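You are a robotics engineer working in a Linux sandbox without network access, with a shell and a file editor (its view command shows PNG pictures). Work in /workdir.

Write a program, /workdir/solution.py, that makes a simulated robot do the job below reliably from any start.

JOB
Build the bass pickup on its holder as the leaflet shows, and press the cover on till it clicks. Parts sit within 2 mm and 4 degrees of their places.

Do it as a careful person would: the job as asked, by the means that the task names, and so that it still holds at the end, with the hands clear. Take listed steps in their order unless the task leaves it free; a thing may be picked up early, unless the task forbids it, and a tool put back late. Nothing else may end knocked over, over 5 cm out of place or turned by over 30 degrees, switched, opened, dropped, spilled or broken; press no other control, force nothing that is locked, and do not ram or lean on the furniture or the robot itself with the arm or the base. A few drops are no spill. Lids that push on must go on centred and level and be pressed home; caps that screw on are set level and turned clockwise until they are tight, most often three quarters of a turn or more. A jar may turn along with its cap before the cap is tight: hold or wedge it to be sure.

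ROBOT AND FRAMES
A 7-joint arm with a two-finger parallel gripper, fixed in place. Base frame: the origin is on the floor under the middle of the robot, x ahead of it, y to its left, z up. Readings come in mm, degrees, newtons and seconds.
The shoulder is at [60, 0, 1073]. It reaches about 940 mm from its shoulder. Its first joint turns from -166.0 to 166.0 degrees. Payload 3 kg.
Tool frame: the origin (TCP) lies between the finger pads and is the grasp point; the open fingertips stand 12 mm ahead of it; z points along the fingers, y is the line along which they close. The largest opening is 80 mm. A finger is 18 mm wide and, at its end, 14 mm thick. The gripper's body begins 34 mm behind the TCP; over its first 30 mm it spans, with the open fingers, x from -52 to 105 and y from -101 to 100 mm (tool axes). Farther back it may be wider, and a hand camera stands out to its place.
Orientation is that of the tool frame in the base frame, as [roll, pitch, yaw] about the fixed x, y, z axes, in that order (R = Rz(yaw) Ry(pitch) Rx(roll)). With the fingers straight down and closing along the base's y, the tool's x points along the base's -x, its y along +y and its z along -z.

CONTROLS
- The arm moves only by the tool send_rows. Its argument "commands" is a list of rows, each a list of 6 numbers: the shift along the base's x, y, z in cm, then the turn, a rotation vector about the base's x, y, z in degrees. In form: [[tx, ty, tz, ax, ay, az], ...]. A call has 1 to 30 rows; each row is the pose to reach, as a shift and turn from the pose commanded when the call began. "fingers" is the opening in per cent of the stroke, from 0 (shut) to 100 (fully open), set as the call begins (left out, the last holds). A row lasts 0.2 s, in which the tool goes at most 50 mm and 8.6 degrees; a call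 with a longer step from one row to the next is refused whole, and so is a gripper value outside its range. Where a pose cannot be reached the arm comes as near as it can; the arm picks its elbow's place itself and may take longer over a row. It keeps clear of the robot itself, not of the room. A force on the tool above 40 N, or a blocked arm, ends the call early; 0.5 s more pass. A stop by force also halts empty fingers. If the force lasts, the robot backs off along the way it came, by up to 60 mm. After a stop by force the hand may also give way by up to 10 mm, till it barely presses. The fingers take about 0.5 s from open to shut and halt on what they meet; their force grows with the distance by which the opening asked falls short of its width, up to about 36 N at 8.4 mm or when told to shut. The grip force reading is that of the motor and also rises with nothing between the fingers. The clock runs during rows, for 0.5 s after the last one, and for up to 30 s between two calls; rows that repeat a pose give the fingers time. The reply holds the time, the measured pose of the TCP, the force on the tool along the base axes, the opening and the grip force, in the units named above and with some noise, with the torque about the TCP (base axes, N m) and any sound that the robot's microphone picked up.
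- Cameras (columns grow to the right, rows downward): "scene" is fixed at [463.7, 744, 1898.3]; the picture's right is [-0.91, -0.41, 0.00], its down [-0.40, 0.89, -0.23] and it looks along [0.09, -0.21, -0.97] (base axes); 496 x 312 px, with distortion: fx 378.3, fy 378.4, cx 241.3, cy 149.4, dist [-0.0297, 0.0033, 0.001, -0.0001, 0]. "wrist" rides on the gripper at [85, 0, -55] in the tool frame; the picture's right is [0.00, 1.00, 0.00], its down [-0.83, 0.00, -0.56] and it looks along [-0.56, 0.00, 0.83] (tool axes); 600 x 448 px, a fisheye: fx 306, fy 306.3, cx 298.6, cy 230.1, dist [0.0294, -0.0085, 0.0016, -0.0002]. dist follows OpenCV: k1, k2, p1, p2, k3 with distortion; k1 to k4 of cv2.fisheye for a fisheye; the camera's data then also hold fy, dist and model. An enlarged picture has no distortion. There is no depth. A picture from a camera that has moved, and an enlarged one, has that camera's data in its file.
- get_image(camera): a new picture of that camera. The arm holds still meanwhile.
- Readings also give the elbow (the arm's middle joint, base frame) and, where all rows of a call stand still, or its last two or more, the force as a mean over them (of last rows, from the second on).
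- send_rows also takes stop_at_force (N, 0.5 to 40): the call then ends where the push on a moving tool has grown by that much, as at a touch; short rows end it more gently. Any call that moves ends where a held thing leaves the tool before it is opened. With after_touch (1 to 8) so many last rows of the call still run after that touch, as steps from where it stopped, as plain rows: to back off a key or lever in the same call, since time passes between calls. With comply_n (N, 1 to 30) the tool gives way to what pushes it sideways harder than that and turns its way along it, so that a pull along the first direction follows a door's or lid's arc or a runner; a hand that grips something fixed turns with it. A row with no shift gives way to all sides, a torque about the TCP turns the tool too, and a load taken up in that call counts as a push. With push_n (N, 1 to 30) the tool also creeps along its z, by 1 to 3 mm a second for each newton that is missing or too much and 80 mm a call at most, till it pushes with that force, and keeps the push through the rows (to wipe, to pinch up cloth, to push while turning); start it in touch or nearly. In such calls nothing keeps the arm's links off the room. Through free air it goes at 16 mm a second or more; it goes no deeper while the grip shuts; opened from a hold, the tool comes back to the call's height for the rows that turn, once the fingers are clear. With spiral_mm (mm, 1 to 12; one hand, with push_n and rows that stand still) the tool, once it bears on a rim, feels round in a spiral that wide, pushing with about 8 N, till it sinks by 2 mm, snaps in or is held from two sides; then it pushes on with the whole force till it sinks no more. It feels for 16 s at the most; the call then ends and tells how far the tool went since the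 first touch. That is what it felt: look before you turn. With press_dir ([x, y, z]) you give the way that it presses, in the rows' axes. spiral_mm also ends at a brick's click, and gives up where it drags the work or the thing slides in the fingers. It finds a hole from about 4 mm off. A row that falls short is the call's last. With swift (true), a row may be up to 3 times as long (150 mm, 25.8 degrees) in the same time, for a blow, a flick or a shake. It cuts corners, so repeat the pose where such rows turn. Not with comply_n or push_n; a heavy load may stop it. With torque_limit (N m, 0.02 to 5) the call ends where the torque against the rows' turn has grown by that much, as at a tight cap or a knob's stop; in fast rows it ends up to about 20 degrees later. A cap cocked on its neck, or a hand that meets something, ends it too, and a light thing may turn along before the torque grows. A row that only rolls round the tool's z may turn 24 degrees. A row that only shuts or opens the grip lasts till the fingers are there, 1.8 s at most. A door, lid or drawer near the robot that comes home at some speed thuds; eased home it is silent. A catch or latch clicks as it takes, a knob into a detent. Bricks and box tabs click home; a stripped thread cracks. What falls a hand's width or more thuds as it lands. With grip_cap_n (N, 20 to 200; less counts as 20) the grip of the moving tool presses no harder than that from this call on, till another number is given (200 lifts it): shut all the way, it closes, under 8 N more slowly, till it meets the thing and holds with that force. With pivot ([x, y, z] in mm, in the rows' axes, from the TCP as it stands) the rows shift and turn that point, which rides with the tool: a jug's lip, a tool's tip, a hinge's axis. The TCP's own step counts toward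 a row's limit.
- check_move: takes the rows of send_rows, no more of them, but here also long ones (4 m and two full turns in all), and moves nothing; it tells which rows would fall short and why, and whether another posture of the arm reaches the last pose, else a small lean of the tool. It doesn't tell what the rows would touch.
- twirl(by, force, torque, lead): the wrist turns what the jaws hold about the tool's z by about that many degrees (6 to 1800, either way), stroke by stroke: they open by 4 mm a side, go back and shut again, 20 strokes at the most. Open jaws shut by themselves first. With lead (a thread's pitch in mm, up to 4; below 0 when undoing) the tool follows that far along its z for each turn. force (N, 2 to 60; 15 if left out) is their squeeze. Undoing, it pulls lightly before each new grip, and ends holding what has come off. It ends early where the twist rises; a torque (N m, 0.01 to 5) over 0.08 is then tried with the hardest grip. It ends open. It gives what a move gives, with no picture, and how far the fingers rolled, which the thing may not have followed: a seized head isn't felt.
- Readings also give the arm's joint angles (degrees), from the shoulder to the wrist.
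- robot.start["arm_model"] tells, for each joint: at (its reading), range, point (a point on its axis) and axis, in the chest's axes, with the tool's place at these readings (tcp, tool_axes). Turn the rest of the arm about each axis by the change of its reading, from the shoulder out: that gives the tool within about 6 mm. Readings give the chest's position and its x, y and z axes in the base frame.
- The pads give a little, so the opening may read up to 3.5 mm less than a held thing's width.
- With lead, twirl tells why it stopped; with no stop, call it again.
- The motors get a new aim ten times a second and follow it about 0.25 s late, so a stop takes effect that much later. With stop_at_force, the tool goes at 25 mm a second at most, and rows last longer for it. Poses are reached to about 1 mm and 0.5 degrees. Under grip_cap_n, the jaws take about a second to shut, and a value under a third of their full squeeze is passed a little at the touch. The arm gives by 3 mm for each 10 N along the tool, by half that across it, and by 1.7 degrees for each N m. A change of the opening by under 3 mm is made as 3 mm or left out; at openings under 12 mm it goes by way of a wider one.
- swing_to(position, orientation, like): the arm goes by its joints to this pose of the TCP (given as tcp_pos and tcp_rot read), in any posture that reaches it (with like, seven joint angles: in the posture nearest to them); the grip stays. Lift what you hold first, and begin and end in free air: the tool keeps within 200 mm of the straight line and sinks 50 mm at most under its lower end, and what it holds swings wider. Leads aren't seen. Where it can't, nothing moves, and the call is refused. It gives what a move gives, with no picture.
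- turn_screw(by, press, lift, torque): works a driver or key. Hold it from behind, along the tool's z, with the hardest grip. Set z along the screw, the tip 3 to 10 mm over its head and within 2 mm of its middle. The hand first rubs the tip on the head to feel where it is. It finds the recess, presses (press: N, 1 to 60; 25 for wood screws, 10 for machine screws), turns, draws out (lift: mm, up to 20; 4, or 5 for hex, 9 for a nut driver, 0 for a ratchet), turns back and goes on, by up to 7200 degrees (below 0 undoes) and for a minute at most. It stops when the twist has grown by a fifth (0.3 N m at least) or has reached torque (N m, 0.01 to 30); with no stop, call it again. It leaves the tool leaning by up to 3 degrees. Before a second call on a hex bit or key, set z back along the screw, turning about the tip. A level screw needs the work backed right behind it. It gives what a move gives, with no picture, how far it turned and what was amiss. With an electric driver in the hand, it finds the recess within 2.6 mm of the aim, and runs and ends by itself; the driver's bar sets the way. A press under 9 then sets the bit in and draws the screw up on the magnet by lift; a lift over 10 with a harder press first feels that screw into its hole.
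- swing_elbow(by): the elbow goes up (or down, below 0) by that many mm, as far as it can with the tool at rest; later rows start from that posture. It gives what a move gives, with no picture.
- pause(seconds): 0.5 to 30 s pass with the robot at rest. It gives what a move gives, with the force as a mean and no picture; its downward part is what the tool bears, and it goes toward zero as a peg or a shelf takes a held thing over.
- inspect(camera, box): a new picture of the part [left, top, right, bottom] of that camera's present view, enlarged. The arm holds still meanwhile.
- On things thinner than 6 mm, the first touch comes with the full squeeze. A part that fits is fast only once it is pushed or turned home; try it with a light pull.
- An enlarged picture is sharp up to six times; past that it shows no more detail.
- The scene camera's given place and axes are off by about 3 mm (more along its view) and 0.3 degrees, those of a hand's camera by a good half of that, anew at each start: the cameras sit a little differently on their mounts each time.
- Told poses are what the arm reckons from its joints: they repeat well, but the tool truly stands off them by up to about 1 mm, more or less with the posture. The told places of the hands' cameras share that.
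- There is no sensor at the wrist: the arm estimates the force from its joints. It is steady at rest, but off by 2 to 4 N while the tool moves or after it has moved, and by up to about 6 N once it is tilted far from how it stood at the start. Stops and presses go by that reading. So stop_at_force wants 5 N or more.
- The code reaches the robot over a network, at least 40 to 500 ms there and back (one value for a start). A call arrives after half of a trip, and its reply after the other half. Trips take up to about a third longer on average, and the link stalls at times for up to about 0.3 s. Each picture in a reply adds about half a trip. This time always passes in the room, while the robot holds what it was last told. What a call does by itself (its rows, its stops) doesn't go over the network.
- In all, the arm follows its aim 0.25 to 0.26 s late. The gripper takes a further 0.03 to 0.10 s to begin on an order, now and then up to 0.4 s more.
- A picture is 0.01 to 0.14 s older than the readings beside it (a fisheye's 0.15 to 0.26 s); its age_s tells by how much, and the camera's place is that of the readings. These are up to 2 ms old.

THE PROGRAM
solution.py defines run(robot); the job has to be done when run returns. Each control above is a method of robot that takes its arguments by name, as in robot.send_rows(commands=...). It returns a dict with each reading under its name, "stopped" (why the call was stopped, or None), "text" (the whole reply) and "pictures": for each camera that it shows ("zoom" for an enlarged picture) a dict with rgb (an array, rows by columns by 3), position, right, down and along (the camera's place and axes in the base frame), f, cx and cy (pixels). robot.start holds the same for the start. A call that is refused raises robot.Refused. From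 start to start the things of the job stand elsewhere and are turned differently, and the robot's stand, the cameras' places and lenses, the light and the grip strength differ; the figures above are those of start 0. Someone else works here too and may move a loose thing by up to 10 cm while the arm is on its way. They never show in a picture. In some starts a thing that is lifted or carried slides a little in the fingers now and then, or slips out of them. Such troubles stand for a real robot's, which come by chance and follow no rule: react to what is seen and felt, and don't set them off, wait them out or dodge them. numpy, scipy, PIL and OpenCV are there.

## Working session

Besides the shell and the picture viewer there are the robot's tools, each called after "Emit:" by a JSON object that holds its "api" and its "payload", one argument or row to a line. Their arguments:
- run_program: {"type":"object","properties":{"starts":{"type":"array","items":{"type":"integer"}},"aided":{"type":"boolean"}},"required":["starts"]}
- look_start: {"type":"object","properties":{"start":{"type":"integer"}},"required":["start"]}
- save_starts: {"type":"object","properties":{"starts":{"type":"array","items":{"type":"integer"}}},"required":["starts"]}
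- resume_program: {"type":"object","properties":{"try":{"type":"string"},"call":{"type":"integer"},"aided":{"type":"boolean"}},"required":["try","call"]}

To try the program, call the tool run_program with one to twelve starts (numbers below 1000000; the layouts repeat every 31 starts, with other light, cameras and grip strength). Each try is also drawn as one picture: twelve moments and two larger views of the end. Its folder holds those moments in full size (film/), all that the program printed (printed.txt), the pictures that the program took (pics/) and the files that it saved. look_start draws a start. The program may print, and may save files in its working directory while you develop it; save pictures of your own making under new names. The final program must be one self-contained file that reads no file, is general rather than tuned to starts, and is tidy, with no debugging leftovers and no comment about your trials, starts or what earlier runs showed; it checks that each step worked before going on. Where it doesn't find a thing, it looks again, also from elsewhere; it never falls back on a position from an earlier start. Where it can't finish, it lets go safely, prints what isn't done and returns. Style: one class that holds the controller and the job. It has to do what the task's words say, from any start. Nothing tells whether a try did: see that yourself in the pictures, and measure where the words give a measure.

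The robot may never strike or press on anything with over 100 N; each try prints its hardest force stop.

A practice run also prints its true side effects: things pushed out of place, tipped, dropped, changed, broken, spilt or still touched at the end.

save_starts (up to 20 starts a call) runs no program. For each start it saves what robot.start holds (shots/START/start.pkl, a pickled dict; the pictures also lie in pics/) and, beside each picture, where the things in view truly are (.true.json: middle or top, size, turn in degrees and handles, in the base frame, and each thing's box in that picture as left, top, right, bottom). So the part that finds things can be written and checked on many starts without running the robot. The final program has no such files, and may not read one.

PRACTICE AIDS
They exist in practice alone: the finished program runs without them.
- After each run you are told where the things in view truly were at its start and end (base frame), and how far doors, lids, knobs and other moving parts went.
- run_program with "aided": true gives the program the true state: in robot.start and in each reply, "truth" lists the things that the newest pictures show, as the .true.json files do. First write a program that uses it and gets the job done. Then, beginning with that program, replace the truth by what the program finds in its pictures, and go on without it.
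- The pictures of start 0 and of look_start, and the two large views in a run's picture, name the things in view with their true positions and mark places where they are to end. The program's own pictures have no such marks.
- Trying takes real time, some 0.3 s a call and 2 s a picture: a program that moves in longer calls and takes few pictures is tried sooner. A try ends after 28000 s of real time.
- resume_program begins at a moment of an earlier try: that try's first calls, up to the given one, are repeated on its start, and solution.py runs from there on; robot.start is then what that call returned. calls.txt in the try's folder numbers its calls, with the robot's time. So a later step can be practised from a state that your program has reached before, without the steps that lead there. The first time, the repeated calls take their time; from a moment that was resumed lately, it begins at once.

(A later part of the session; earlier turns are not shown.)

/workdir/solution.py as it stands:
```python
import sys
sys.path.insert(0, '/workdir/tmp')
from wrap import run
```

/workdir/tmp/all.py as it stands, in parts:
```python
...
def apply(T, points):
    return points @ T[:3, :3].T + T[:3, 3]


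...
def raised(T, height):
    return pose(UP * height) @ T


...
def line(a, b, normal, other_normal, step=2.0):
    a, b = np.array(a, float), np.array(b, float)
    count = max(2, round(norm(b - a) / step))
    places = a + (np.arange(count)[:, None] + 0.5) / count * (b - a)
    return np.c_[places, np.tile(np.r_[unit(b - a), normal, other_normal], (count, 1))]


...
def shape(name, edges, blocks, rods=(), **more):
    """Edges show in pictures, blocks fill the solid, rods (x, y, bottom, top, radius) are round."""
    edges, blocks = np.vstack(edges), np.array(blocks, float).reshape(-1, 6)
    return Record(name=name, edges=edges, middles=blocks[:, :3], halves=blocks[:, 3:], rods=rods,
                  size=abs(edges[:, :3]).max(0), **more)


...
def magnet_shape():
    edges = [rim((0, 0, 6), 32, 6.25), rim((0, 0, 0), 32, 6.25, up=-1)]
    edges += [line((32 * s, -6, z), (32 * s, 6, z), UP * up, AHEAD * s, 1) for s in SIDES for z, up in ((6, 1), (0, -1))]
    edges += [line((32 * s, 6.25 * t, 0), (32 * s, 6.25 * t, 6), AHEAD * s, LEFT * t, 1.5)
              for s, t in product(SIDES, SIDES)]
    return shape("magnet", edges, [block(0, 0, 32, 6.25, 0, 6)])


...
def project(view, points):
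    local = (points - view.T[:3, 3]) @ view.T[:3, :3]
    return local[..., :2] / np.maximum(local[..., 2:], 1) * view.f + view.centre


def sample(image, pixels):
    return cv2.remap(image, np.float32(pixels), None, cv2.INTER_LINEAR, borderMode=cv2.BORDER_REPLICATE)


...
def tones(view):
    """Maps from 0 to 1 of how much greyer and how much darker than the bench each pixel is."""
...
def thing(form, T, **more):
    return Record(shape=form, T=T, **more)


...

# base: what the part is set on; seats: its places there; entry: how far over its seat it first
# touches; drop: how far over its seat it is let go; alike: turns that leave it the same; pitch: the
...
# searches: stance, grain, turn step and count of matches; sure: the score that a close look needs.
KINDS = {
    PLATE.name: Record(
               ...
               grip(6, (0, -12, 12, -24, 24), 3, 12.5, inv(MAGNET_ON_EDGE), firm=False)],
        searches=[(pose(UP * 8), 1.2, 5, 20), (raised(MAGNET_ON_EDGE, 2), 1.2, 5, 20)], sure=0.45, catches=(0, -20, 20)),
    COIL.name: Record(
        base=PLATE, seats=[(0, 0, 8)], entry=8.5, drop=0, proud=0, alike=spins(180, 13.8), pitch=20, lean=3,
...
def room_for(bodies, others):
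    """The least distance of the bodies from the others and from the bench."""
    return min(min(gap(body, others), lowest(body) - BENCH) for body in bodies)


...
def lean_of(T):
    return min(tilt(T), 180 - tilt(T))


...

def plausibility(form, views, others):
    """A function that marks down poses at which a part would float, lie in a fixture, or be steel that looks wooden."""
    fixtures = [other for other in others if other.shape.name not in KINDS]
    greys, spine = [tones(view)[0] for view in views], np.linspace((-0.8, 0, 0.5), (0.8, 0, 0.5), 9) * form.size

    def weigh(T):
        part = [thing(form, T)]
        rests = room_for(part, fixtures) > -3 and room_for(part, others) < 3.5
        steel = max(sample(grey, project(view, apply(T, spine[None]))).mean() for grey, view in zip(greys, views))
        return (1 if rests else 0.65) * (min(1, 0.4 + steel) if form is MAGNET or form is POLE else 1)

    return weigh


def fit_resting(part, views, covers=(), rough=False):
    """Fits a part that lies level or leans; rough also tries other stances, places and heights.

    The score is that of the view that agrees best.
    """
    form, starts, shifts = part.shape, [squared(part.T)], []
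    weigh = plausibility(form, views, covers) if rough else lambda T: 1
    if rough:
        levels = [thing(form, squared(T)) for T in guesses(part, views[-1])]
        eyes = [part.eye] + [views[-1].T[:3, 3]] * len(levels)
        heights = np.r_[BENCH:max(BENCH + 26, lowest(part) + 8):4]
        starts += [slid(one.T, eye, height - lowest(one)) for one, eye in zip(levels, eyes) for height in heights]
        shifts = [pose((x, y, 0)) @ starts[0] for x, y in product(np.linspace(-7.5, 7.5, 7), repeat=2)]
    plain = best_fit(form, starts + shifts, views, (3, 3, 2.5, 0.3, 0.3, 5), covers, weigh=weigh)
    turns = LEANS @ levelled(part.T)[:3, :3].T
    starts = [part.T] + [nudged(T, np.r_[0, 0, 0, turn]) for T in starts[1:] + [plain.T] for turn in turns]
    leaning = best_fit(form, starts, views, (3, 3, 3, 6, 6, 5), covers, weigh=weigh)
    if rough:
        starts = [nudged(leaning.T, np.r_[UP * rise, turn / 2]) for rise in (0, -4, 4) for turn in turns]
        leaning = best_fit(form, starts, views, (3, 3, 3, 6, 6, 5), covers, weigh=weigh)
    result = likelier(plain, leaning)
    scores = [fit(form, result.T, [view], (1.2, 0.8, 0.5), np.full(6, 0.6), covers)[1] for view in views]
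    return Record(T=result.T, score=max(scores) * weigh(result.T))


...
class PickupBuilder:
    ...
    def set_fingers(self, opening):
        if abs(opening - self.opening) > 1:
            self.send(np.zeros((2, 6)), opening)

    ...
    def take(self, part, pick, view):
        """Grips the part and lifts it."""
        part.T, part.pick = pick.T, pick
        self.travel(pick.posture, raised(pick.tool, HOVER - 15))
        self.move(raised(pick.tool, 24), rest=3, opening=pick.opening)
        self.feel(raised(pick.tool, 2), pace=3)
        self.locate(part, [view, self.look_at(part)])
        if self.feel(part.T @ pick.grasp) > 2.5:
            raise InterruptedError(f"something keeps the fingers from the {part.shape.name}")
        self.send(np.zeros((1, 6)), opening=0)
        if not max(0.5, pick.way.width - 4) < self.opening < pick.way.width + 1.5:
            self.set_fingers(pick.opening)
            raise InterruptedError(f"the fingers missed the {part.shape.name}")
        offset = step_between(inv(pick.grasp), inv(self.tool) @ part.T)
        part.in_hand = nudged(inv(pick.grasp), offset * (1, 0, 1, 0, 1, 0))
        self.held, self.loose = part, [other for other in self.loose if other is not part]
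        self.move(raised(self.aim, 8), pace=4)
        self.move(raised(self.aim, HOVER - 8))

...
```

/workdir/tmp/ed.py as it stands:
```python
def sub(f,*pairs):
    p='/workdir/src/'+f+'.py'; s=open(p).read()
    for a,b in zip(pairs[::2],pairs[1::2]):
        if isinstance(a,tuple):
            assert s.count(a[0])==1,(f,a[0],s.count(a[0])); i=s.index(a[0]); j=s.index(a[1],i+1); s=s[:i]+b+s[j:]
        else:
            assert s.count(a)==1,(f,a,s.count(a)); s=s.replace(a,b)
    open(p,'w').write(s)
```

```bash
cd /workdir/tmp; python - <<'E'
from ed import sub
sub('b_shapes',
'''    edges += [line((32 * s, -6, z), (32 * s, 6, z), UP * up, AHEAD * s, 1) for s in SIDES for z, up in ((6, 1), (0, -1))]
''','''    edges += [line((32 * s, -6, z), (32 * s, 6, z), UP * up, AHEAD * s, 1)
              for s in SIDES for z, up in ((6, 1), (0, -1))]
''')
sub('e_parts',
('# base: what the part','KINDS = {'),'''# base: what the part is set on; seats: its places there; entry: how far over its seat it first touches;
# drop: how far over its seat it is let go; proud: how far it stands out till it is pressed home;
# alike: turns that leave it the same; pitch: the tool's best pitch; lean: how aslant it may be set down;
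# searches: stance, grain, turn step and count of matches; sure: the score that a close look needs;
# catches: places along its top by which a finger can draw it over the bench.
''',
'''(raised(MAGNET_ON_EDGE, 2), 1.2, 5, 20)], sure=0.45, catches=(0, -20, 20)),''',
'''(raised(MAGNET_ON_EDGE, 2), 1.2, 5, 20)],
        sure=0.45, catches=(0, -20, 20)),''',
('def plausibility','def fit_resting'),'''def plausibility(form, views, others):
    """A function that marks down poses at which a part would float or lie in a fixture.

    It also marks down steel that looks wooden, and a lying pole piece, whose plain outline fits much else.
    """
    fixtures = [other for other in others if other.shape.name not in KINDS]
    greys, spine = [tones(view)[0] for view in views], np.linspace((-0.8, 0, 0.5), (0.8, 0, 0.5), 9) * form.size

    def weigh(T):
        part = [thing(form, T)]
        weight = 1 if room_for(part, fixtures) > -3 and room_for(part, others) < 3.5 else 0.65
        if form is MAGNET or form is POLE:
            steel = max(sample(grey, project(view, apply(T, spine[None]))).mean() for grey, view in zip(greys, views))
            weight *= min(1, 0.4 + steel)
        return weight * (0.8 if form is POLE and lean_of(T) > 45 else 1)

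    return weigh


''')
sub('f_job',
'''            self.set_fingers(pick.opening)
            raise InterruptedError(f"the fingers missed''','''            self.set_fingers(pick.opening)
            self.decoys.append(part)
            raise InterruptedError(f"the fingers missed''')
E
cd ..; awk 'length>120{print FILENAME":"FNR": "length}' src/*.py; cd tmp; timeout 570 python t12.py "pole piece" '037_start22[35]' '036_start21[35]' '036_start194'
```

```text
('037_start225', 45) pole piece old 0.62 e48.0 new 0.47 e48.2 t90 start53 8s
('037_start225', 46) pole piece old 0.53 e44.0 new 0.33 e43.7 t90 start55 9s
('037_start225', 48) pole piece old 0.48 e63.5 new 0.38 e63.5 t90 start53 9s
('036_start194', 66) pole piece old 0.57 e61.8 new 0.30 e60.6 t0 start51 9s
29 mean time 8.885250329965517
```

```bash
cd /workdir; cat src/*.py > solution.py; python -c "import solution; print('ok')"; rm -rf __pycache__; rm -rf tmp/src_ctx9a; cp -r src tmp/src_ctx9a; wc -l solution.py
```

```text
ok
1557 solution.py
```

Emit:
{"api": "run_program", "payload": {
  "starts": [229,230,231,232,233,234,235,236,237,238,239,240]
}}

```text
start 229: the program ran to its end; ended at 783 s after 367 calls; force stops 0; side effects: none; picture: runs/038_start229/film.png
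truly, at the start (base frame, mm): pickup baseplate middle [309.0, 614.0, 925.0], turned -89.0 degrees; bar magnet middle [549.0, 572.0, 911.0], turned 78.0 degrees; wound coil middle [578.0, 577.0, 907.0], turned -70.0 degrees; pole piece middle [510.0, 642.0, 909.0], turned -126.0 degrees; pole piece middle [415.0, 448.0, 909.0], turned 93.0 degrees; pole piece middle [343.0, 437.0, 909.0], turned -8.0 degrees; pickup cover middle [679.0, 557.0, 912.0], turned 128.0 degrees; leaflet middle [455.0, 308.0, 1033.0], turned 180.0 degrees; pickup parts board middle [291.0, 579.0, 908.0], turned -179.0 degrees
truly, at the end (base frame, mm): pickup baseplate middle [465.0, 563.0, 930.0], turned -180.0 degrees; wound coil middle [465.0, 563.0, 937.0], turned 0.0 degrees; pole piece middle [475.0, 563.0, 940.0], turned 101.0 degrees; pole piece middle [494.0, 563.0, 940.0], turned -160.0 degrees; pole piece middle [436.0, 562.0, 940.0], turned 139.0 degrees; pole piece middle [456.0, 563.0, 940.0], turned 50.0 degrees; pickup cover middle [465.0, 563.0, 936.0], turned -180.0 degrees; pickup parts board middle [291.0, 579.0, 908.0], turned -179.0 degrees; leaflet middle [455.0, 308.0, 1033.0], turned 180.0 degrees; blue bar clamp handle middle [458.0, 709.0, 747.0], turned to -0.0 degrees (shut 0.0, open 360.0); blue bar clamp pad middle [554.0, 709.0, 747.0], slid to -0.0 (shut 0.0, open 25.0); blue bar clamp jaw middle [515.0, 710.0, 734.0], slid to 0.0 (shut 0.0, open 420.0); fret spacing card middle [848.0, 551.0, 902.0], turned 118.0 degrees; blue bar clamp middle [640.0, 710.0, 734.0], turned -180.0 degrees; grey bar clamp handle middle [438.0, 719.0, 608.0], turned to 0.0 degrees (shut 0.0, open 360.0); outer handscrew handle middle [845.0, 373.0, 926.0], turned to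 -0.0 degrees (shut 0.0, open 360.0)
truly, parts that move: blue bar clamp handle turns from 0 (shut) to 360 (open) degrees: -0 at the start, -0 to -0 on the way, -0 at the end; blue bar clamp jaw slides from 0 (shut) to 420 (open) mm: 0 at the start, 0 to 0 on the way, 0 at the end; blue bar clamp pad slides from 0 (shut) to 25 (open) mm: -0 at the start, -0 to -0 on the way, -0 at the end; grey bar clamp handle turns from 0 (shut) to 360 (open) degrees: 0 at the start, 0 to 0 on the way, 0 at the end; grey bar clamp jaw slides from 0 (shut) to 420 (open) mm: 0 at the start, 0 to 0 on the way, 0 at the end; outer handscrew handle turns from 0 (shut) to 360 (open) degrees: -0 at the start, -0 to -0 on the way, -0 at the end; handscrew jaw turns from -12 (shut) to 38 (open) degrees: -0 at the start, -0 to -0 on the way, -0 at the end; inner handscrew handle turns from 0 (shut) to 360 (open) degrees: -0 at the start, -0 to -0 on the way, -0 at the end
The pickup is built, and its cover has clicked home.

start 230: the program ran to its end; ended at 683 s after 327 calls; force stops 0; side effects: none; picture: runs/038_start230/film.png
truly, at the start (base frame, mm): 
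truly, at the end (base frame, mm): pickup baseplate middle [415.0, 612.0, 930.0], turned 180.0 degrees; wound coil middle [415.0, 613.0, 937.0], turned 0.0 degrees; pole piece middle [425.0, 613.0, 940.0], turned -27.0 degrees; pole piece middle [386.0, 613.0, 940.0], turned 82.0 degrees; pole piece middle [405.0, 612.0, 940.0], turned 27.0 degrees; pole piece middle [444.0, 613.0, 940.0], turned -83.0 degrees; pickup cover middle [415.0, 612.0, 936.0], turned -180.0 degrees; pickup parts board middle [258.0, 619.0, 908.0], turned -174.0 degrees; leaflet middle [407.0, 370.0, 1033.0], turned 179.0 degrees; blue bar clamp handle middle [408.0, 759.0, 747.0], turned to -0.0 degrees (shut 0.0, open 360.0); blue bar clamp pad middle [504.0, 759.0, 747.0], slid to -0.0 (shut 0.0, open 25.0); blue bar clamp jaw middle [465.0, 760.0, 734.0], slid to 0.0 (shut 0.0, open 420.0); fret spacing card middle [798.0, 601.0, 902.0], turned 118.0 degrees; blue bar clamp middle [590.0, 760.0, 734.0], turned -180.0 degrees; grey bar clamp handle middle [388.0, 769.0, 608.0], turned to 0.0 degrees (shut 0.0, open 360.0); outer handscrew handle middle [795.0, 423.0, 926.0], turned to -0.0 degrees (shut 0.0, open 360.0)
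truly, parts that move: blue bar clamp handle turns from 0 (shut) to 360 (open) degrees: -0 at the start, -0 to -0 on the way, -0 at the end; blue bar clamp jaw slides from 0 (shut) to 420 (open) mm: 0 at the start, 0 to 0 on the way, 0 at the end; blue bar clamp pad slides from 0 (shut) to 25 (open) mm: -0 at the start, -0 to -0 on the way, -0 at the end; grey bar clamp handle turns from 0 (shut) to 360 (open) degrees: 0 at the start, 0 to 0 on the way, 0 at the end; grey bar clamp jaw slides from 0 (shut) to 420 (open) mm: 0 at the start, 0 to 0 on the way, 0 at the end; outer handscrew handle turns from 0 (shut) to 360 (open) degrees: -0 at the start, -0 to -0 on the way, -0 at the end; handscrew jaw turns from -12 (shut) to 38 (open) degrees: -0 at the start, -0 to -0 on the way, -0 at the end; inner handscrew handle turns from 0 (shut) to 360 (open) degrees: -0 at the start, -0 to -0 on the way, -0 at the end
The pickup is built, and its cover has clicked home.

start 231: the program ran to its end; ended at 611 s after 319 calls; force stops 0; side effects: none; picture: runs/038_start231/film.png
truly, at the start (base frame, mm): pickup baseplate middle [270.0, 673.0, 925.0], turned -93.0 degrees; bar magnet middle [251.0, 528.0, 915.0], turned -80.0 degrees; wound coil middle [535.0, 540.0, 907.0], turned 79.0 degrees; pole piece middle [392.0, 714.0, 909.0], turned 74.0 degrees; pole piece middle [460.0, 681.0, 909.0], turned -82.0 degrees; pole piece middle [462.0, 531.0, 909.0], turned -180.0 degrees; pole piece middle [324.0, 700.0, 909.0], turned -116.0 degrees; pickup cover middle [577.0, 656.0, 912.0], turned 102.0 degrees; leaflet middle [405.0, 358.0, 1033.0], turned 180.0 degrees
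truly, at the end (base frame, mm): pickup baseplate middle [416.0, 612.0, 930.0], turned 180.0 degrees; wound coil middle [416.0, 612.0, 937.0], turned 0.0 degrees; pole piece middle [426.0, 612.0, 940.0], turned 29.0 degrees; pole piece middle [445.0, 612.0, 940.0], turned -110.0 degrees; pole piece middle [407.0, 612.0, 940.0], turned -149.0 degrees; pole piece middle [388.0, 612.0, 940.0], turned -132.0 degrees; pickup cover middle [416.0, 612.0, 936.0], turned -180.0 degrees; pickup parts board middle [250.0, 639.0, 908.0], turned 177.0 degrees; leaflet middle [405.0, 358.0, 1033.0], turned 180.0 degrees; blue bar clamp handle middle [409.0, 759.0, 747.0], turned to -0.0 degrees (shut 0.0, open 360.0); blue bar clamp pad middle [505.0, 759.0, 747.0], slid to -0.0 (shut 0.0, open 25.0); blue bar clamp jaw middle [465.0, 759.0, 734.0], slid to 0.0 (shut 0.0, open 420.0); blue bar clamp middle [590.0, 759.0, 734.0], turned 180.0 degrees; grey bar clamp handle middle [389.0, 769.0, 608.0], turned to 0.0 degrees (shut 0.0, open 360.0); grey bar clamp pad middle [485.0, 769.0, 608.0], slid to 0.0 (shut 0.0, open 25.0); outer handscrew handle middle [795.0, 423.0, 926.0], turned to -0.0 degrees (shut 0.0, open 360.0)
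truly, parts that move: blue bar clamp handle turns from 0 (shut) to 360 (open) degrees: -0 at the start, -0 to -0 on the way, -0 at the end; blue bar clamp pad slides from 0 (shut) to 25 (open) mm: -0 at the start, -0 to -0 on the way, -0 at the end; blue bar clamp jaw slides from 0 (shut) to 420 (open) mm: 0 at the start, 0 to 0 on the way, 0 at the end; grey bar clamp handle turns from 0 (shut) to 360 (open) degrees: 0 at the start, 0 to 0 on the way, 0 at the end; grey bar clamp jaw slides from 0 (shut) to 420 (open) mm: 0 at the start, 0 to 0 on the way, 0 at the end; grey bar clamp pad slides from 0 (shut) to 25 (open) mm: 0 at the start, 0 to 0 on the way, 0 at the end; outer handscrew handle turns from 0 (shut) to 360 (open) degrees: -0 at the start, -0 to -0 on the way, -0 at the end; handscrew jaw turns from -12 (shut) to 38 (open) degrees: -0 at the start, -0 to -0 on the way, -0 at the end
The pickup is built, and its cover has clicked home.

start 232: the program ran to its end; ended at 570 s after 301 calls; force stops 0; side effects: none; picture: runs/038_start232/film.png
truly, at the start (base frame, mm): pickup baseplate middle [501.0, 473.0, 925.0], turned -131.0 degrees; bar magnet middle [632.0, 269.0, 903.0], turned -135.0 degrees; wound coil middle [634.0, 231.0, 907.0], turned -157.0 degrees; pole piece middle [747.0, 272.0, 909.0], turned 34.0 degrees; pole piece middle [593.0, 456.0, 909.0], turned -40.0 degrees; pole piece middle [711.0, 263.0, 909.0], turned 32.0 degrees; pole piece middle [567.0, 302.0, 909.0], turned 152.0 degrees; pickup cover middle [791.0, 230.0, 912.0], turned -135.0 degrees; leaflet middle [398.0, 179.0, 1033.0], turned 135.0 degrees; pickup parts board middle [464.0, 458.0, 908.0], turned 139.0 degrees
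truly, at the end (base frame, mm): pickup baseplate middle [585.0, 352.0, 930.0], turned 135.0 degrees; bar magnet middle [585.0, 353.0, 927.0], turned -45.0 degrees; wound coil middle [585.0, 352.0, 937.0], turned 135.0 degrees; pole piece middle [565.0, 372.0, 940.0], turned 85.0 degrees; pole piece middle [592.0, 345.0, 940.0], turned -35.0 degrees; pole piece middle [579.0, 359.0, 940.0], turned 62.0 degrees; pole piece middle [605.0, 332.0, 940.0], turned 61.0 degrees; pickup cover middle [585.0, 352.0, 936.0], turned -45.0 degrees; pickup parts board middle [464.0, 458.0, 908.0], turned 139.0 degrees; leaflet middle [398.0, 179.0, 1033.0], turned 135.0 degrees; blue bar clamp handle middle [684.0, 460.0, 747.0], turned to -0.0 degrees (shut 0.0, open 360.0); blue bar clamp pad middle [752.0, 393.0, 747.0], slid to -0.0 (shut 0.0, open 25.0); blue bar clamp jaw middle [725.0, 420.0, 734.0], slid to 0.0 (shut 0.0, open 420.0); fret spacing card middle [848.0, 72.0, 902.0], turned 73.0 degrees; blue bar clamp middle [813.0, 332.0, 734.0], turned 135.0 degrees; grey bar clamp handle middle [677.0, 482.0, 608.0], turned to 0.0 degrees (shut 0.0, open 360.0)
truly, parts that move: blue bar clamp handle turns from 0 (shut) to 360 (open) degrees: -0 at the start, -0 to -0 on the way, -0 at the end; blue bar clamp jaw slides from 0 (shut) to 420 (open) mm: 0 at the start, 0 to 0 on the way, 0 at the end; blue bar clamp pad slides from 0 (shut) to 25 (open) mm: -0 at the start, -0 to -0 on the way, -0 at the end; grey bar clamp handle turns from 0 (shut) to 360 (open) degrees: 0 at the start, 0 to 0 on the way, 0 at the end; grey bar clamp jaw slides from 0 (shut) to 420 (open) mm: 0 at the start, 0 to 0 on the way, 0 at the end; grey bar clamp pad slides from 0 (shut) to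 25 (open) mm: 0 at the start, 0 to 0 on the way, 0 at the end; outer handscrew handle turns from 0 (shut) to 360 (open) degrees: -0 at the start, -0 to -0 on the way, -0 at the end; handscrew jaw turns from -12 (shut) to 38 (open) degrees: -0 at the start, -0 to -0 on the way, -0 at the end
The pickup is built, and its cover has clicked home.

start 233: the program ran to its end; ended at 707 s after 368 calls; force stops 0; side effects: none; picture: runs/038_start233/film.png
truly, at the start (base frame, mm): pickup baseplate middle [201.0, 595.0, 925.0], turned 85.0 degrees; bar magnet middle [194.0, 504.0, 920.0], turned -9.0 degrees; wound coil middle [579.0, 505.0, 907.0], turned 169.0 degrees; pole piece middle [335.0, 605.0, 909.0], turned 176.0 degrees; pole piece middle [503.0, 443.0, 909.0], turned 89.0 degrees; pole piece middle [446.0, 624.0, 909.0], turned -11.0 degrees; pole piece middle [274.0, 474.0, 909.0], turned -163.0 degrees; pickup cover middle [531.0, 586.0, 912.0], turned -12.0 degrees; leaflet middle [366.0, 319.0, 1033.0], turned -180.0 degrees; pickup parts board middle [207.0, 568.0, 908.0], turned -178.0 degrees
truly, at the end (base frame, mm): pickup baseplate middle [366.0, 562.0, 930.0], turned 0.0 degrees; wound coil middle [366.0, 562.0, 937.0], turned -180.0 degrees; pole piece middle [357.0, 562.0, 940.0], turned 86.0 degrees; pole piece middle [394.0, 562.0, 940.0], turned 149.0 degrees; pole piece middle [376.0, 562.0, 940.0], turned -10.0 degrees; pole piece middle [337.0, 562.0, 940.0], turned -133.0 degrees; pickup cover middle [366.0, 562.0, 936.0], turned 0.0 degrees; pickup parts board middle [207.0, 568.0, 908.0], turned -178.0 degrees; leaflet middle [366.0, 319.0, 1033.0], turned -180.0 degrees; blue bar clamp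 handle middle [359.0, 709.0, 747.0], turned to -0.0 degrees (shut 0.0, open 360.0); blue bar clamp pad middle [454.0, 709.0, 747.0], slid to -0.0 (shut 0.0, open 25.0); blue bar clamp jaw middle [415.0, 709.0, 734.0], slid to 0.0 (shut 0.0, open 420.0); fret spacing card middle [749.0, 551.0, 902.0], turned 118.0 degrees; blue bar clamp middle [540.0, 709.0, 734.0], turned 180.0 degrees; grey bar clamp handle middle [339.0, 719.0, 608.0], turned to 0.0 degrees (shut 0.0, open 360.0); grey bar clamp pad middle [435.0, 719.0, 608.0], slid to 0.0 (shut 0.0, open 25.0)
truly, parts that move: blue bar clamp handle turns from 0 (shut) to 360 (open) degrees: -0 at the start, -0 to -0 on the way, -0 at the end; blue bar clamp jaw slides from 0 (shut) to 420 (open) mm: 0 at the start, 0 to 0 on the way, 0 at the end; blue bar clamp pad slides from 0 (shut) to 25 (open) mm: -0 at the start, -0 to -0 on the way, -0 at the end; grey bar clamp handle turns from 0 (shut) to 360 (open) degrees: 0 at the start, 0 to 0 on the way, 0 at the end; grey bar clamp jaw slides from 0 (shut) to 420 (open) mm: 0 at the start, 0 to 0 on the way, 0 at the end; grey bar clamp pad slides from 0 (shut) to 25 (open) mm: 0 at the start, 0 to 0 on the way, 0 at the end; outer handscrew handle turns from 0 (shut) to 360 (open) degrees: -0 at the start, -0 to -0 on the way, -0 at the end; handscrew jaw turns from -12 (shut) to 38 (open) degrees: -0 at the start, -0 to -0 on the way, -0 at the end
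Trying again: the part slipped out of the fingers.
Trying again: the coil is not where it was.
Trying again: the pole piece is not where it was.
The pickup is built, and its cover has clicked home.

start 234: the program ran to its end; ended at 625 s after 321 calls; force stops 0; side effects: none; picture: runs/038_start234/film.png
truly, at the start (base frame, mm): pickup baseplate middle [522.0, 524.0, 917.0], turned 134.0 degrees; bar magnet middle [515.0, 311.0, 903.0], turned -137.0 degrees; wound coil middle [157.0, 596.0, 907.0], turned -41.0 degrees; pole piece middle [387.0, 584.0, 909.0], turned -46.0 degrees; pole piece middle [450.0, 545.0, 909.0], turned -119.0 degrees; pole piece middle [440.0, 594.0, 909.0], turned 159.0 degrees; pole piece middle [470.0, 430.0, 909.0], turned -72.0 degrees; pickup cover middle [308.0, 612.0, 912.0], turned -6.0 degrees; pickup parts board middle [511.0, 391.0, 908.0], turned -45.0 degrees; leaflet middle [514.0, 737.0, 1033.0], turned -49.0 degrees; fret spacing card middle [142.0, 776.0, 902.0], turned -107.0 degrees; blue bar clamp pad middle [238.0, 456.0, 747.0], slid to -0.0 (shut 0.0, open 25.0); blue bar clamp handle middle [306.0, 388.0, 747.0], turned to -0.0 degrees (shut 0.0, open 360.0); blue bar clamp jaw middle [265.0, 428.0, 734.0], slid to 0.0 (shut 0.0, open 420.0)
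truly, at the end (base frame, mm): pickup baseplate middle [406.0, 497.0, 930.0], turned 135.0 degrees; wound coil middle [406.0, 497.0, 937.0], turned -45.0 degrees; pole piece middle [386.0, 517.0, 940.0], turned -31.0 degrees; pole piece middle [412.0, 490.0, 940.0], turned -104.0 degrees; pole piece middle [399.0, 504.0, 940.0], turned -171.0 degrees; pole piece middle [426.0, 477.0, 940.0], turned -72.0 degrees; pickup cover middle [406.0, 497.0, 936.0], turned -45.0 degrees; pickup parts board middle [511.0, 391.0, 908.0], turned -45.0 degrees; leaflet middle [514.0, 737.0, 1033.0], turned -49.0 degrees; fret spacing card middle [142.0, 776.0, 902.0], turned -107.0 degrees; blue bar clamp middle [177.0, 516.0, 734.0], turned -45.0 degrees; outer handscrew handle middle [270.0, 899.0, 926.0], turned to -0.0 degrees (shut 0.0, open 360.0)
truly, parts that move: blue bar clamp pad slides from 0 (shut) to 25 (open) mm: -0 at the start, -0 to -0 on the way, -0 at the end; blue bar clamp handle turns from 0 (shut) to 360 (open) degrees: -0 at the start, -0 to -0 on the way, -0 at the end; blue bar clamp jaw slides from 0 (shut) to 420 (open) mm: 0 at the start, 0 to 0 on the way, 0 at the end; outer handscrew handle turns from 0 (shut) to 360 (open) degrees: -0 at the start, -0 to -0 on the way, -0 at the end; grey bar clamp handle turns from 0 (shut) to 360 (open) degrees: 0 at the start, 0 to 0 on the way, 0 at the end; grey bar clamp pad slides from 0 (shut) to 25 (open) mm: 0 at the start, 0 to 0 on the way, 0 at the end; grey bar clamp jaw slides from 0 (shut) to 420 (open) mm: 0 at the start, 0 to 0 on the way, 0 at the end
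The pickup is built, and its cover has clicked home.

start 235: the program ran to its end; ended at 563 s after 321 calls; force stops 0; side effects: none; picture: runs/038_start235/film.png
truly, at the start (base frame, mm): pickup baseplate middle [322.0, 367.0, 918.0], turned 169.0 degrees; bar magnet middle [351.0, 629.0, 903.0], turned 161.0 degrees; wound coil middle [88.0, 609.0, 907.0], turned 155.0 degrees; pole piece middle [416.0, 598.0, 909.0], turned -74.0 degrees; pole piece middle [416.0, 458.0, 909.0], turned 49.0 degrees; pole piece middle [301.0, 679.0, 909.0], turned 83.0 degrees; pole piece middle [457.0, 524.0, 909.0], turned -147.0 degrees; pickup cover middle [237.0, 671.0, 912.0], turned 137.0 degrees; pickup parts board middle [431.0, 373.0, 908.0], turned -42.0 degrees
truly, at the end (base frame, mm): pickup baseplate middle [335.0, 497.0, 930.0], turned 135.0 degrees; wound coil middle [335.0, 498.0, 937.0], turned 135.0 degrees; pole piece middle [355.0, 478.0, 940.0], turned -134.0 degrees; pole piece middle [329.0, 505.0, 940.0], turned 64.0 degrees; pole piece middle [315.0, 518.0, 940.0], turned 55.0 degrees; pole piece middle [342.0, 491.0, 940.0], turned 168.0 degrees; pickup cover middle [335.0, 497.0, 936.0], turned 135.0 degrees; pickup parts board middle [431.0, 373.0, 908.0], turned -42.0 degrees; leaflet middle [521.0, 669.0, 1033.0], turned -45.0 degrees; blue bar clamp handle middle [235.0, 388.0, 747.0], turned to -0.0 degrees (shut 0.0, open 360.0); blue bar clamp pad middle [167.0, 456.0, 747.0], slid to -0.0 (shut 0.0, open 25.0); blue bar clamp jaw middle [195.0, 428.0, 734.0], slid to 0.0 (shut 0.0, open 420.0); fret spacing card middle [71.0, 776.0, 902.0], turned -107.0 degrees; blue bar clamp middle [106.0, 516.0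, 734.0], turned -45.0 degrees; grey bar clamp handle middle [242.0, 367.0, 608.0], turned to 0.0 degrees (shut 0.0, open 360.0); grey bar clamp pad middle [174.0, 435.0, 608.0], slid to 0.0 (shut 0.0, open 25.0)
truly, parts that move: blue bar clamp handle turns from 0 (shut) to 360 (open) degrees: -0 at the start, -0 to -0 on the way, -0 at the end; blue bar clamp jaw slides from 0 (shut) to 420 (open) mm: 0 at the start, 0 to 0 on the way, 0 at the end; blue bar clamp pad slides from 0 (shut) to 25 (open) mm: -0 at the start, -0 to -0 on the way, -0 at the end; grey bar clamp handle turns from 0 (shut) to 360 (open) degrees: 0 at the start, 0 to 0 on the way, 0 at the end; grey bar clamp jaw slides from 0 (shut) to 420 (open) mm: 0 at the start, 0 to 0 on the way, 0 at the end; grey bar clamp pad slides from 0 (shut) to 25 (open) mm: 0 at the start, 0 to 0 on the way, 0 at the end; outer handscrew handle turns from 0 (shut) to 360 (open) degrees: -0 at the start, -0 to -0 on the way, -0 at the end; handscrew jaw turns from -12 (shut) to 38 (open) degrees: -0 at the start, -0 to -0 on the way, -0 at the end
Trying again: the cover is not where it was.
The pickup is built, and its cover has clicked home.

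start 236: the program ran to its end; ended at 759 s after 399 calls; force stops 0; side effects: none; picture: runs/038_start236/film.png
truly, at the start (base frame, mm): pickup baseplate middle [303.0, 621.0, 925.0], turned -91.0 degrees; bar magnet middle [523.0, 696.0, 903.0], turned 95.0 degrees; wound coil middle [616.0, 669.0, 907.0], turned 87.0 degrees; pole piece middle [560.0, 486.0, 909.0], turned -178.0 degrees; pole piece middle [329.0, 716.0, 909.0], turned -143.0 degrees; pole piece middle [575.0, 570.0, 909.0], turned -62.0 degrees; pole piece middle [453.0, 564.0, 909.0], turned -146.0 degrees; pickup cover middle [527.0, 595.0, 912.0], turned 101.0 degrees; leaflet middle [398.0, 357.0, 1033.0], turned -179.0 degrees
truly, at the end (base frame, mm): pickup baseplate middle [415.0, 612.0, 930.0], turned -180.0 degrees; wound coil middle [415.0, 612.0, 937.0], turned 0.0 degrees; pole piece middle [425.0, 612.0, 940.0], turned -117.0 degrees; pole piece middle [387.0, 612.0, 940.0], turned -160.0 degrees; pole piece middle [443.0, 612.0, 940.0], turned -42.0 degrees; pole piece middle [405.0, 612.0, 940.0], turned 124.0 degrees; pickup cover middle [415.0, 612.0, 936.0], turned 0.0 degrees; pickup parts board middle [284.0, 587.0, 908.0], turned 179.0 degrees; leaflet middle [398.0, 357.0, 1033.0], turned -179.0 degrees; blue bar clamp handle middle [409.0, 759.0, 747.0], turned to -0.0 degrees (shut 0.0, open 360.0); blue bar clamp pad middle [505.0, 759.0, 747.0], slid to -0.0 (shut 0.0, open 25.0); blue bar clamp jaw middle [465.0, 759.0, 734.0], slid to 0.0 (shut 0.0, open 420.0); fret spacing card middle [799.0, 601.0, 902.0], turned 118.0 degrees; blue bar clamp middle [590.0, 759.0, 734.0], turned 180.0 degrees; grey bar clamp handle middle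 [389.0, 769.0, 608.0], turned to 0.0 degrees (shut 0.0, open 360.0); outer handscrew handle middle [795.0, 423.0, 926.0], turned to -0.0 degrees (shut 0.0, open 360.0)
truly, parts that move: blue bar clamp handle turns from 0 (shut) to 360 (open) degrees: -0 at the start, -0 to -0 on the way, -0 at the end; blue bar clamp jaw slides from 0 (shut) to 420 (open) mm: 0 at the start, 0 to 0 on the way, 0 at the end; blue bar clamp pad slides from 0 (shut) to 25 (open) mm: -0 at the start, -0 to -0 on the way, -0 at the end; grey bar clamp handle turns from 0 (shut) to 360 (open) degrees: 0 at the start, 0 to 0 on the way, 0 at the end; grey bar clamp jaw slides from 0 (shut) to 420 (open) mm: 0 at the start, 0 to 0 on the way, 0 at the end; outer handscrew handle turns from 0 (shut) to 360 (open) degrees: -0 at the start, -0 to -0 on the way, -0 at the end; handscrew jaw turns from -12 (shut) to 38 (open) degrees: -0 at the start, -0 to -0 on the way, -0 at the end
The pickup is built, and its cover has clicked home.

start 237: the program ran to its end; ended at 1170 s after 564 calls; force stops 0; side effects: none; picture: runs/038_start237/film.png
truly, at the start (base frame, mm): pickup baseplate middle [569.0, 404.0, 915.0], turned 20.0 degrees; bar magnet middle [334.0, 426.0, 920.0], turned -142.0 degrees; wound coil middle [631.0, 421.0, 907.0], turned -106.0 degrees; pole piece middle [462.0, 460.0, 909.0], turned -150.0 degrees; pole piece middle [424.0, 409.0, 909.0], turned -114.0 degrees; pole piece middle [424.0, 443.0, 905.0], turned -92.0 degrees; pickup cover middle [699.0, 567.0, 912.0], turned 19.0 degrees; leaflet middle [505.0, 258.0, 1033.0], turned 180.0 degrees; pickup parts board middle [365.0, 512.0, 908.0], turned 180.0 degrees
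truly, at the end (base frame, mm): pickup baseplate middle [515.0, 512.0, 930.0], turned 0.0 degrees; bar magnet middle [515.0, 510.0, 929.0], turned -180.0 degrees; wound coil middle [631.0, 421.0, 907.0], turned -105.0 degrees; pole piece middle [462.0, 460.0, 909.0], turned -150.0 degrees; pole piece middle [424.0, 409.0, 909.0], turned -114.0 degrees; pole piece middle [424.0, 443.0, 905.0], turned -92.0 degrees; pickup cover middle [699.0, 567.0, 912.0], turned 19.0 degrees; leaflet middle [505.0, 258.0, 1033.0], turned -180.0 degrees; outer handscrew handle middle [895.0, 323.0, 926.0], turned to -0.0 degrees (shut 0.0, open 360.0); fret spacing card middle [898.0, 501.0, 902.0], turned 118.0 degrees; blue masking tape roll middle [972.0, 349.0, 971.0], turned -180.0 degrees; handscrew jaw middle [976.0, 331.0, 925.0], turned to -0.0 degrees (shut -12.0, open 38.0); pickup parts board middle [365.0, 512.0, 908.0], turned 180.0 degrees; wooden handscrew clamp middle [1014.0, 367.0, 925.0], turned 117.0 degrees; blue pencil middle [1007.0, 454.0, 906.0], turned 108.0 degrees; blue bar clamp pad middle [604.0, 659.0, 747.0], slid to -0.0 (shut 0.0, open 25.0)
truly, parts that move: outer handscrew handle turns from 0 (shut) to 360 (open) degrees: -0 at the start, -0 to -0 on the way, -0 at the end; blue bar clamp pad slides from 0 (shut) to 25 (open) mm: -0 at the start, -0 to -0 on the way, -0 at the end; blue bar clamp handle turns from 0 (shut) to 360 (open) degrees: -0 at the start, -0 to -0 on the way, -0 at the end; blue bar clamp jaw slides from 0 (shut) to 420 (open) mm: 0 at the start, 0 to 0 on the way, 0 at the end; handscrew jaw turns from -12 (shut) to 38 (open) degrees: -0 at the start, -0 to -0 on the way, -0 at the end; grey bar clamp handle turns from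 0 (shut) to 360 (open) degrees: 0 at the start, 0 to 0 on the way, 0 at the end; grey bar clamp jaw slides from 0 (shut) to 420 (open) mm: 0 at the start, 0 to 0 on the way, 0 at the end; grey bar clamp pad slides from 0 (shut) to 25 (open) mm: 0 at the start, 0 to 0 on the way, 0 at the end
Trying again: the magnet cannot be reached.
Trying again: the magnet cannot be reached.
Trying again: the magnet is not where it was.
Trying again: the magnet cannot be reached.
Trying again: the magnet is not where it was.
Trying again: the magnet cannot be reached.
Trying again: the magnet is not where it was.
Trying again: the magnet cannot be reached.
Trying again: the magnet is not where it was.
Trying again: the magnet is not where it was.
Trying again: the magnet is not where it was.
Trying again: the magnet is not where it was.
Trying again: the magnet is not where it was.
Trying again: the magnet is not where it was.
Trying again: the magnet is not where it was.
Trying again: the fingers missed the magnet.
Trying again: the magnet is not where it was.
Trying again: the magnet is not where it was.
Trying again: the magnet cannot be reached.
Trying again: the magnet is not where it was.
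Trying again: the magnet cannot be reached.
Trying again: the magnet is not where it was.
Giving up: the magnet is not where it was. Not done: seat the magnet, seat the coil, seat the pole piece, seat the pole piece, seat the pole piece, seat the pole piece, seat the cover, press the cover home.

start 238: the program ran to its end; ended at 837 s after 424 calls; force stops 0; side effects: none; picture: runs/038_start238/film.png
truly, at the start (base frame, mm): pickup baseplate middle [343.0, 456.0, 925.0], turned 83.0 degrees; bar magnet middle [429.0, 553.0, 903.0], turned -66.0 degrees; wound coil middle [601.0, 414.0, 907.0], turned -94.0 degrees; pole piece middle [625.0, 350.0, 909.0], turned -46.0 degrees; pole piece middle [437.0, 410.0, 909.0], turned -31.0 degrees; pole piece middle [367.0, 322.0, 909.0], turned -178.0 degrees; pole piece middle [479.0, 565.0, 909.0], turned -84.0 degrees; pickup cover middle [590.0, 524.0, 912.0], turned -106.0 degrees; pickup parts board middle [329.0, 480.0, 908.0], turned 174.0 degrees; leaflet middle [455.0, 208.0, 1033.0], turned 180.0 degrees
truly, at the end (base frame, mm): pickup baseplate middle [466.0, 462.0, 930.0], turned 0.0 degrees; wound coil middle [466.0, 462.0, 937.0], turned 0.0 degrees; pole piece middle [475.0, 462.0, 940.0], turned -151.0 degrees; pole piece middle [438.0, 462.0, 940.0], turned 35.0 degrees; pole piece middle [495.0, 462.0, 940.0], turned -110.0 degrees; pole piece middle [457.0, 462.0, 940.0], turned -41.0 degrees; pickup cover middle [466.0, 462.0, 936.0], turned 0.0 degrees; pickup parts board middle [329.0, 480.0, 908.0], turned 174.0 degrees; leaflet middle [455.0, 208.0, 1033.0], turned 180.0 degrees; blue bar clamp handle middle [459.0, 609.0, 747.0], turned to -0.0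 degrees (shut 0.0, open 360.0); blue bar clamp jaw middle [515.0, 609.0, 734.0], slid to 0.0 (shut 0.0, open 420.0); fret spacing card middle [849.0, 451.0, 902.0], turned 118.0 degrees; blue bar clamp middle [640.0, 609.0, 734.0], turned 180.0 degrees; grey bar clamp handle middle [439.0, 619.0, 608.0], turned to 0.0 degrees (shut 0.0, open 360.0); outer handscrew handle middle [845.0, 273.0, 926.0], turned to -0.0 degrees (shut 0.0, open 360.0); grey bar clamp jaw middle [495.0, 619.0, 594.0], slid to 0.0 (shut 0.0, open 420.0)
truly, parts that move: blue bar clamp handle turns from 0 (shut) to 360 (open) degrees: -0 at the start, -0 to -0 on the way, -0 at the end; blue bar clamp jaw slides from 0 (shut) to 420 (open) mm: 0 at the start, 0 to 0 on the way, 0 at the end; grey bar clamp handle turns from 0 (shut) to 360 (open) degrees: 0 at the start, 0 to 0 on the way, 0 at the end; grey bar clamp jaw slides from 0 (shut) to 420 (open) mm: 0 at the start, 0 to 0 on the way, 0 at the end; outer handscrew handle turns from 0 (shut) to 360 (open) degrees: -0 at the start, -0 to -0 on the way, -0 at the end; handscrew jaw turns from -12 (shut) to 38 (open) degrees: -0 at the start, -0 to -0 on the way, -0 at the end; inner handscrew handle turns from 0 (shut) to 360 (open) degrees: -0 at the start, -0 to -0 on the way, -0 at the end
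Trying again: the part slipped out of the fingers.
Trying again: the pole piece is not where it was.
Trying again: the pole piece is not where it was.
Trying again: the pole piece is not where it was.
The pickup is built, and its cover has clicked home.

start 239: the program ran to its end; ended at 486 s after 281 calls; force stops 0; side effects: none; picture: runs/038_start239/film.png
truly, at the start (base frame, mm): pickup baseplate middle [543.0, 184.0, 923.0], turned -25.0 degrees; bar magnet middle [614.0, 363.0, 903.0], turned 39.0 degrees; wound coil middle [516.0, 454.0, 907.0], turned 18.0 degrees; pole piece middle [378.0, 528.0, 909.0], turned 13.0 degrees; pole piece middle [321.0, 379.0, 909.0], turned -26.0 degrees; pole piece middle [397.0, 431.0, 909.0], turned -125.0 degrees; pole piece middle [438.0, 461.0, 909.0], turned 35.0 degrees; pickup cover middle [327.0, 569.0, 912.0], turned -110.0 degrees; pickup parts board middle [597.0, 246.0, 908.0], turned -45.0 degrees
truly, at the end (base frame, mm): pickup baseplate middle [476.0, 356.0, 930.0], turned -45.0 degrees; wound coil middle [475.0, 356.0, 937.0], turned -45.0 degrees; pole piece middle [482.0, 349.0, 940.0], turned -2.0 degrees; pole piece middle [469.0, 363.0, 940.0], turned -34.0 degrees; pole piece middle [496.0, 336.0, 940.0], turned -155.0 degrees; pole piece middle [455.0, 376.0, 940.0], turned 37.0 degrees; pickup cover middle [476.0, 356.0, 936.0], turned -45.0 degrees; pickup parts board middle [597.0, 246.0, 908.0], turned -45.0 degrees; leaflet middle [662.0, 528.0, 1033.0], turned -45.0 degrees; blue bar clamp handle middle [376.0, 247.0, 747.0], turned to -0.0 degrees (shut 0.0, open 360.0); blue bar clamp pad middle [309.0, 315.0, 747.0], slid to -0.0 (shut 0.0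, open 25.0); blue bar clamp jaw middle [336.0, 287.0, 734.0], slid to 0.0 (shut 0.0, open 420.0); fret spacing card middle [213.0, 635.0, 902.0], turned -107.0 degrees; blue bar clamp middle [248.0, 375.0, 734.0], turned -45.0 degrees; grey bar clamp handle middle [383.0, 226.0, 608.0], turned to 0.0 degrees (shut 0.0, open 360.0); grey bar clamp pad middle [316.0, 293.0, 608.0], slid to 0.0 (shut 0.0, open 25.0)
truly, parts that move: blue bar clamp handle turns from 0 (shut) to 360 (open) degrees: -0 at the start, -0 to -0 on the way, -0 at the end; blue bar clamp jaw slides from 0 (shut) to 420 (open) mm: 0 at the start, 0 to 0 on the way, 0 at the end; blue bar clamp pad slides from 0 (shut) to 25 (open) mm: -0 at the start, -0 to -0 on the way, -0 at the end; grey bar clamp handle turns from 0 (shut) to 360 (open) degrees: 0 at the start, 0 to 0 on the way, 0 at the end; grey bar clamp jaw slides from 0 (shut) to 420 (open) mm: 0 at the start, 0 to 0 on the way, 0 at the end; grey bar clamp pad slides from 0 (shut) to 25 (open) mm: 0 at the start, 0 to 0 on the way, 0 at the end; outer handscrew handle turns from 0 (shut) to 360 (open) degrees: -0 at the start, -0 to -0 on the way, -0 at the end; handscrew jaw turns from -12 (shut) to 38 (open) degrees: -0 at the start, -0 to -0 on the way, -0 at the end
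The pickup is built, and its cover has clicked home.

start 240: the program ran to its end; ended at 589 s after 281 calls; force stops 0; side effects: none; picture: runs/038_start240/film.png
truly, at the start (base frame, mm): pickup baseplate middle [421.0, 335.0, 913.0], turned -106.0 degrees; bar magnet middle [582.0, 364.0, 903.0], turned 67.0 degrees; wound coil middle [420.0, 547.0, 907.0], turned -172.0 degrees; pole piece middle [566.0, 462.0, 909.0], turned 172.0 degrees; pole piece middle [602.0, 443.0, 909.0], turned -36.0 degrees; pole piece middle [544.0, 383.0, 909.0], turned -13.0 degrees; pole piece middle [388.0, 459.0, 909.0], turned -84.0 degrees; pickup cover middle [547.0, 601.0, 912.0], turned 95.0 degrees; pickup parts board middle [505.0, 243.0, 908.0], turned -89.0 degrees; blue bar clamp handle middle [341.0, 408.0, 747.0], turned to -0.0 degrees (shut 0.0, open 360.0); blue bar clamp pad middle [341.0, 504.0, 747.0], slid to -0.0 (shut 0.0, open 25.0); blue bar clamp jaw middle [340.0, 465.0, 734.0], slid to 0.0 (shut 0.0, open 420.0)
truly, at the end (base frame, mm): pickup baseplate middle [489.0, 415.0, 930.0], turned -90.0 degrees; wound coil middle [489.0, 415.0, 937.0], turned -90.0 degrees; pole piece middle [489.0, 424.0, 940.0], turned 160.0 degrees; pole piece middle [489.0, 405.0, 940.0], turned -80.0 degrees; pole piece middle [489.0, 443.0, 940.0], turned 76.0 degrees; pole piece middle [489.0, 386.0, 940.0], turned -101.0 degrees; pickup cover middle [489.0, 415.0, 936.0], turned 90.0 degrees; pickup parts board middle [505.0, 243.0, 908.0], turned -89.0 degrees; leaflet middle [744.0, 409.0, 1033.0], turned -90.0 degrees; blue bar clamp handle middle [341.0, 408.0, 747.0], turned to -0.0 degrees (shut 0.0, open 360.0); blue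 bar clamp pad middle [341.0, 504.0, 747.0], slid to -0.0 (shut 0.0, open 25.0); blue bar clamp jaw middle [340.0, 465.0, 734.0], slid to 0.0 (shut 0.0, open 420.0); fret spacing card middle [499.0, 798.0, 902.0], turned -152.0 degrees; blue bar clamp middle [341.0, 590.0, 734.0], turned -90.0 degrees; grey bar clamp handle middle [331.0, 388.0, 608.0], turned to 0.0 degrees (shut 0.0, open 360.0); outer handscrew handle middle [677.0, 794.0, 926.0], turned to -0.0 degrees (shut 0.0, open 360.0)
truly, parts that move: blue bar clamp handle turns from 0 (shut) to 360 (open) degrees: -0 at the start, -0 to -0 on the way, -0 at the end; blue bar clamp pad slides from 0 (shut) to 25 (open) mm: -0 at the start, -0 to -0 on the way, -0 at the end; blue bar clamp jaw slides from 0 (shut) to 420 (open) mm: 0 at the start, 0 to 0 on the way, 0 at the end; grey bar clamp handle turns from 0 (shut) to 360 (open) degrees: 0 at the start, 0 to 0 on the way, 0 at the end; grey bar clamp jaw slides from 0 (shut) to 420 (open) mm: 0 at the start, 0 to 0 on the way, 0 at the end; grey bar clamp pad slides from 0 (shut) to 25 (open) mm: 0 at the start, 0 to 0 on the way, 0 at the end; outer handscrew handle turns from 0 (shut) to 360 (open) degrees: -0 at the start, -0 to -0 on the way, -0 at the end; handscrew jaw turns from -12 (shut) to 38 (open) degrees: -0 at the start, -0 to -0 on the way, -0 at the end
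The pickup is built, and its cover has clicked home.
```

```bash
cd /workdir; ls runs/038_start237 runs/038_start237/pics | head -60; sed -n 1,110p runs/038_start237/calls.txt | cut -c1-150
```

```text
runs/038_start237:
calls.txt
film
film.png
pics
printed.txt
solution.py

runs/038_start237/pics:
000_scene.json
000_scene.png
000_wrist.json
000_wrist.png
007_zoom.json
007_zoom.png
009_zoom.json
009_zoom.png
011_zoom.json
011_zoom.png
015_zoom.json
015_zoom.png
017_zoom.json
017_zoom.png
019_zoom.json
019_zoom.png
022_zoom.json
022_zoom.png
030_zoom.json
030_zoom.png
033_zoom.json
033_zoom.png
041_zoom.json
041_zoom.png
050_zoom.json
050_zoom.png
054_zoom.json
054_zoom.png
071_zoom.json
071_zoom.png
075_zoom.json
075_zoom.png
078_zoom.json
078_zoom.png
084_zoom.json
084_zoom.png
092_zoom.json
092_zoom.png
097_zoom.json
097_zoom.png
105_zoom.json
105_zoom.png
109_zoom.json
109_zoom.png
112_zoom.json
112_zoom.png
118_zoom.json
118_zoom.png
120_zoom.json
120_zoom.png
122_zoom.json
1 0.8 s send_rows
2 2.0 s send_rows
3 3.9 s swing_to
4 5.8 s swing_to
5 7.1 s pause
6 7.3 s inspect
7 8.7 s pause
8 8.9 s inspect
9 10.4 s pause
10 10.6 s inspect
11 16.7 s swing_to
12 18.0 s pause
13 18.2 s inspect
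14 19.5 s pause
15 19.7 s inspect
16 21.0 s pause
17 21.3 s inspect
18 22.6 s pause
19 22.9 s inspect
20 30.4 s swing_to
21 32.2 s swing_to
22 34.0 s swing_to
23 35.8 s swing_to
24 37.0 s pause
25 37.2 s inspect
26 38.7 s swing_to
27 40.0 s pause
28 40.2 s inspect
29 58.5 s swing_to
30 60.3 s swing_to
31 61.9 s send_rows
32 64.2 s send_rows
33 65.4 s pause
34 65.6 s inspect
35 68.1 s send_rows
36 69.2 s send_rows
37 70.3 s send_rows
38 71.7 s send_rows
39 73.2 s swing_to
40 74.5 s pause
41 74.7 s inspect
42 76.9 s send_rows
43 78.0 s send_rows
44 79.3 s pause
45 79.5 s inspect
46 82.3 s send_rows
47 84.1 s send_rows
48 85.8 s send_rows
49 87.5 s send_rows
50 89.2 s send_rows
51 91.0 s send_rows
52 92.7 s send_rows
53 94.8 s send_rows
54 96.6 s send_rows
55 97.9 s send_rows
56 99.5 s send_rows
57 100.8 s pause
58 101.0 s inspect
59 104.2 s swing_to
60 105.5 s pause
61 105.7 s inspect
62 106.8 s swing_to
63 108.1 s pause
64 108.4 s inspect
65 123.0 s swing_to
66 124.5 s send_rows
67 126.8 s send_rows
68 128.1 s pause
69 128.3 s inspect
70 130.4 s send_rows
71 131.5 s send_rows
72 132.7 s send_rows
73 134.0 s send_rows
74 136.0 s swing_to
75 137.2 s pause
76 137.4 s inspect
77 139.2 s send_rows
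78 140.3 s send_rows
79 141.6 s pause
80 141.8 s inspect
81 144.2 s send_rows
82 145.9 s send_rows
83 147.1 s send_rows
84 148.4 s send_rows
85 150.0 s send_rows
86 151.3 s pause
87 151.5 s inspect
88 153.6 s swing_to
89 154.8 s pause
90 155.0 s inspect
91 156.6 s swing_to
92 157.8 s pause
93 158.1 s inspect
94 183.2 s send_rows
95 185.0 s swing_to
96 186.7 s swing_to
97 187.9 s pause
98 188.1 s inspect
99 189.4 s pause
100 189.7 s inspect
101 191.0 s pause
102 191.2 s inspect
103 192.6 s pause
104 192.8 s inspect
105 199.3 s swing_to
106 200.6 s pause
107 200.8 s inspect
108 202.2 s swing_to
109 203.4 s pause
110 203.7 s inspect
```

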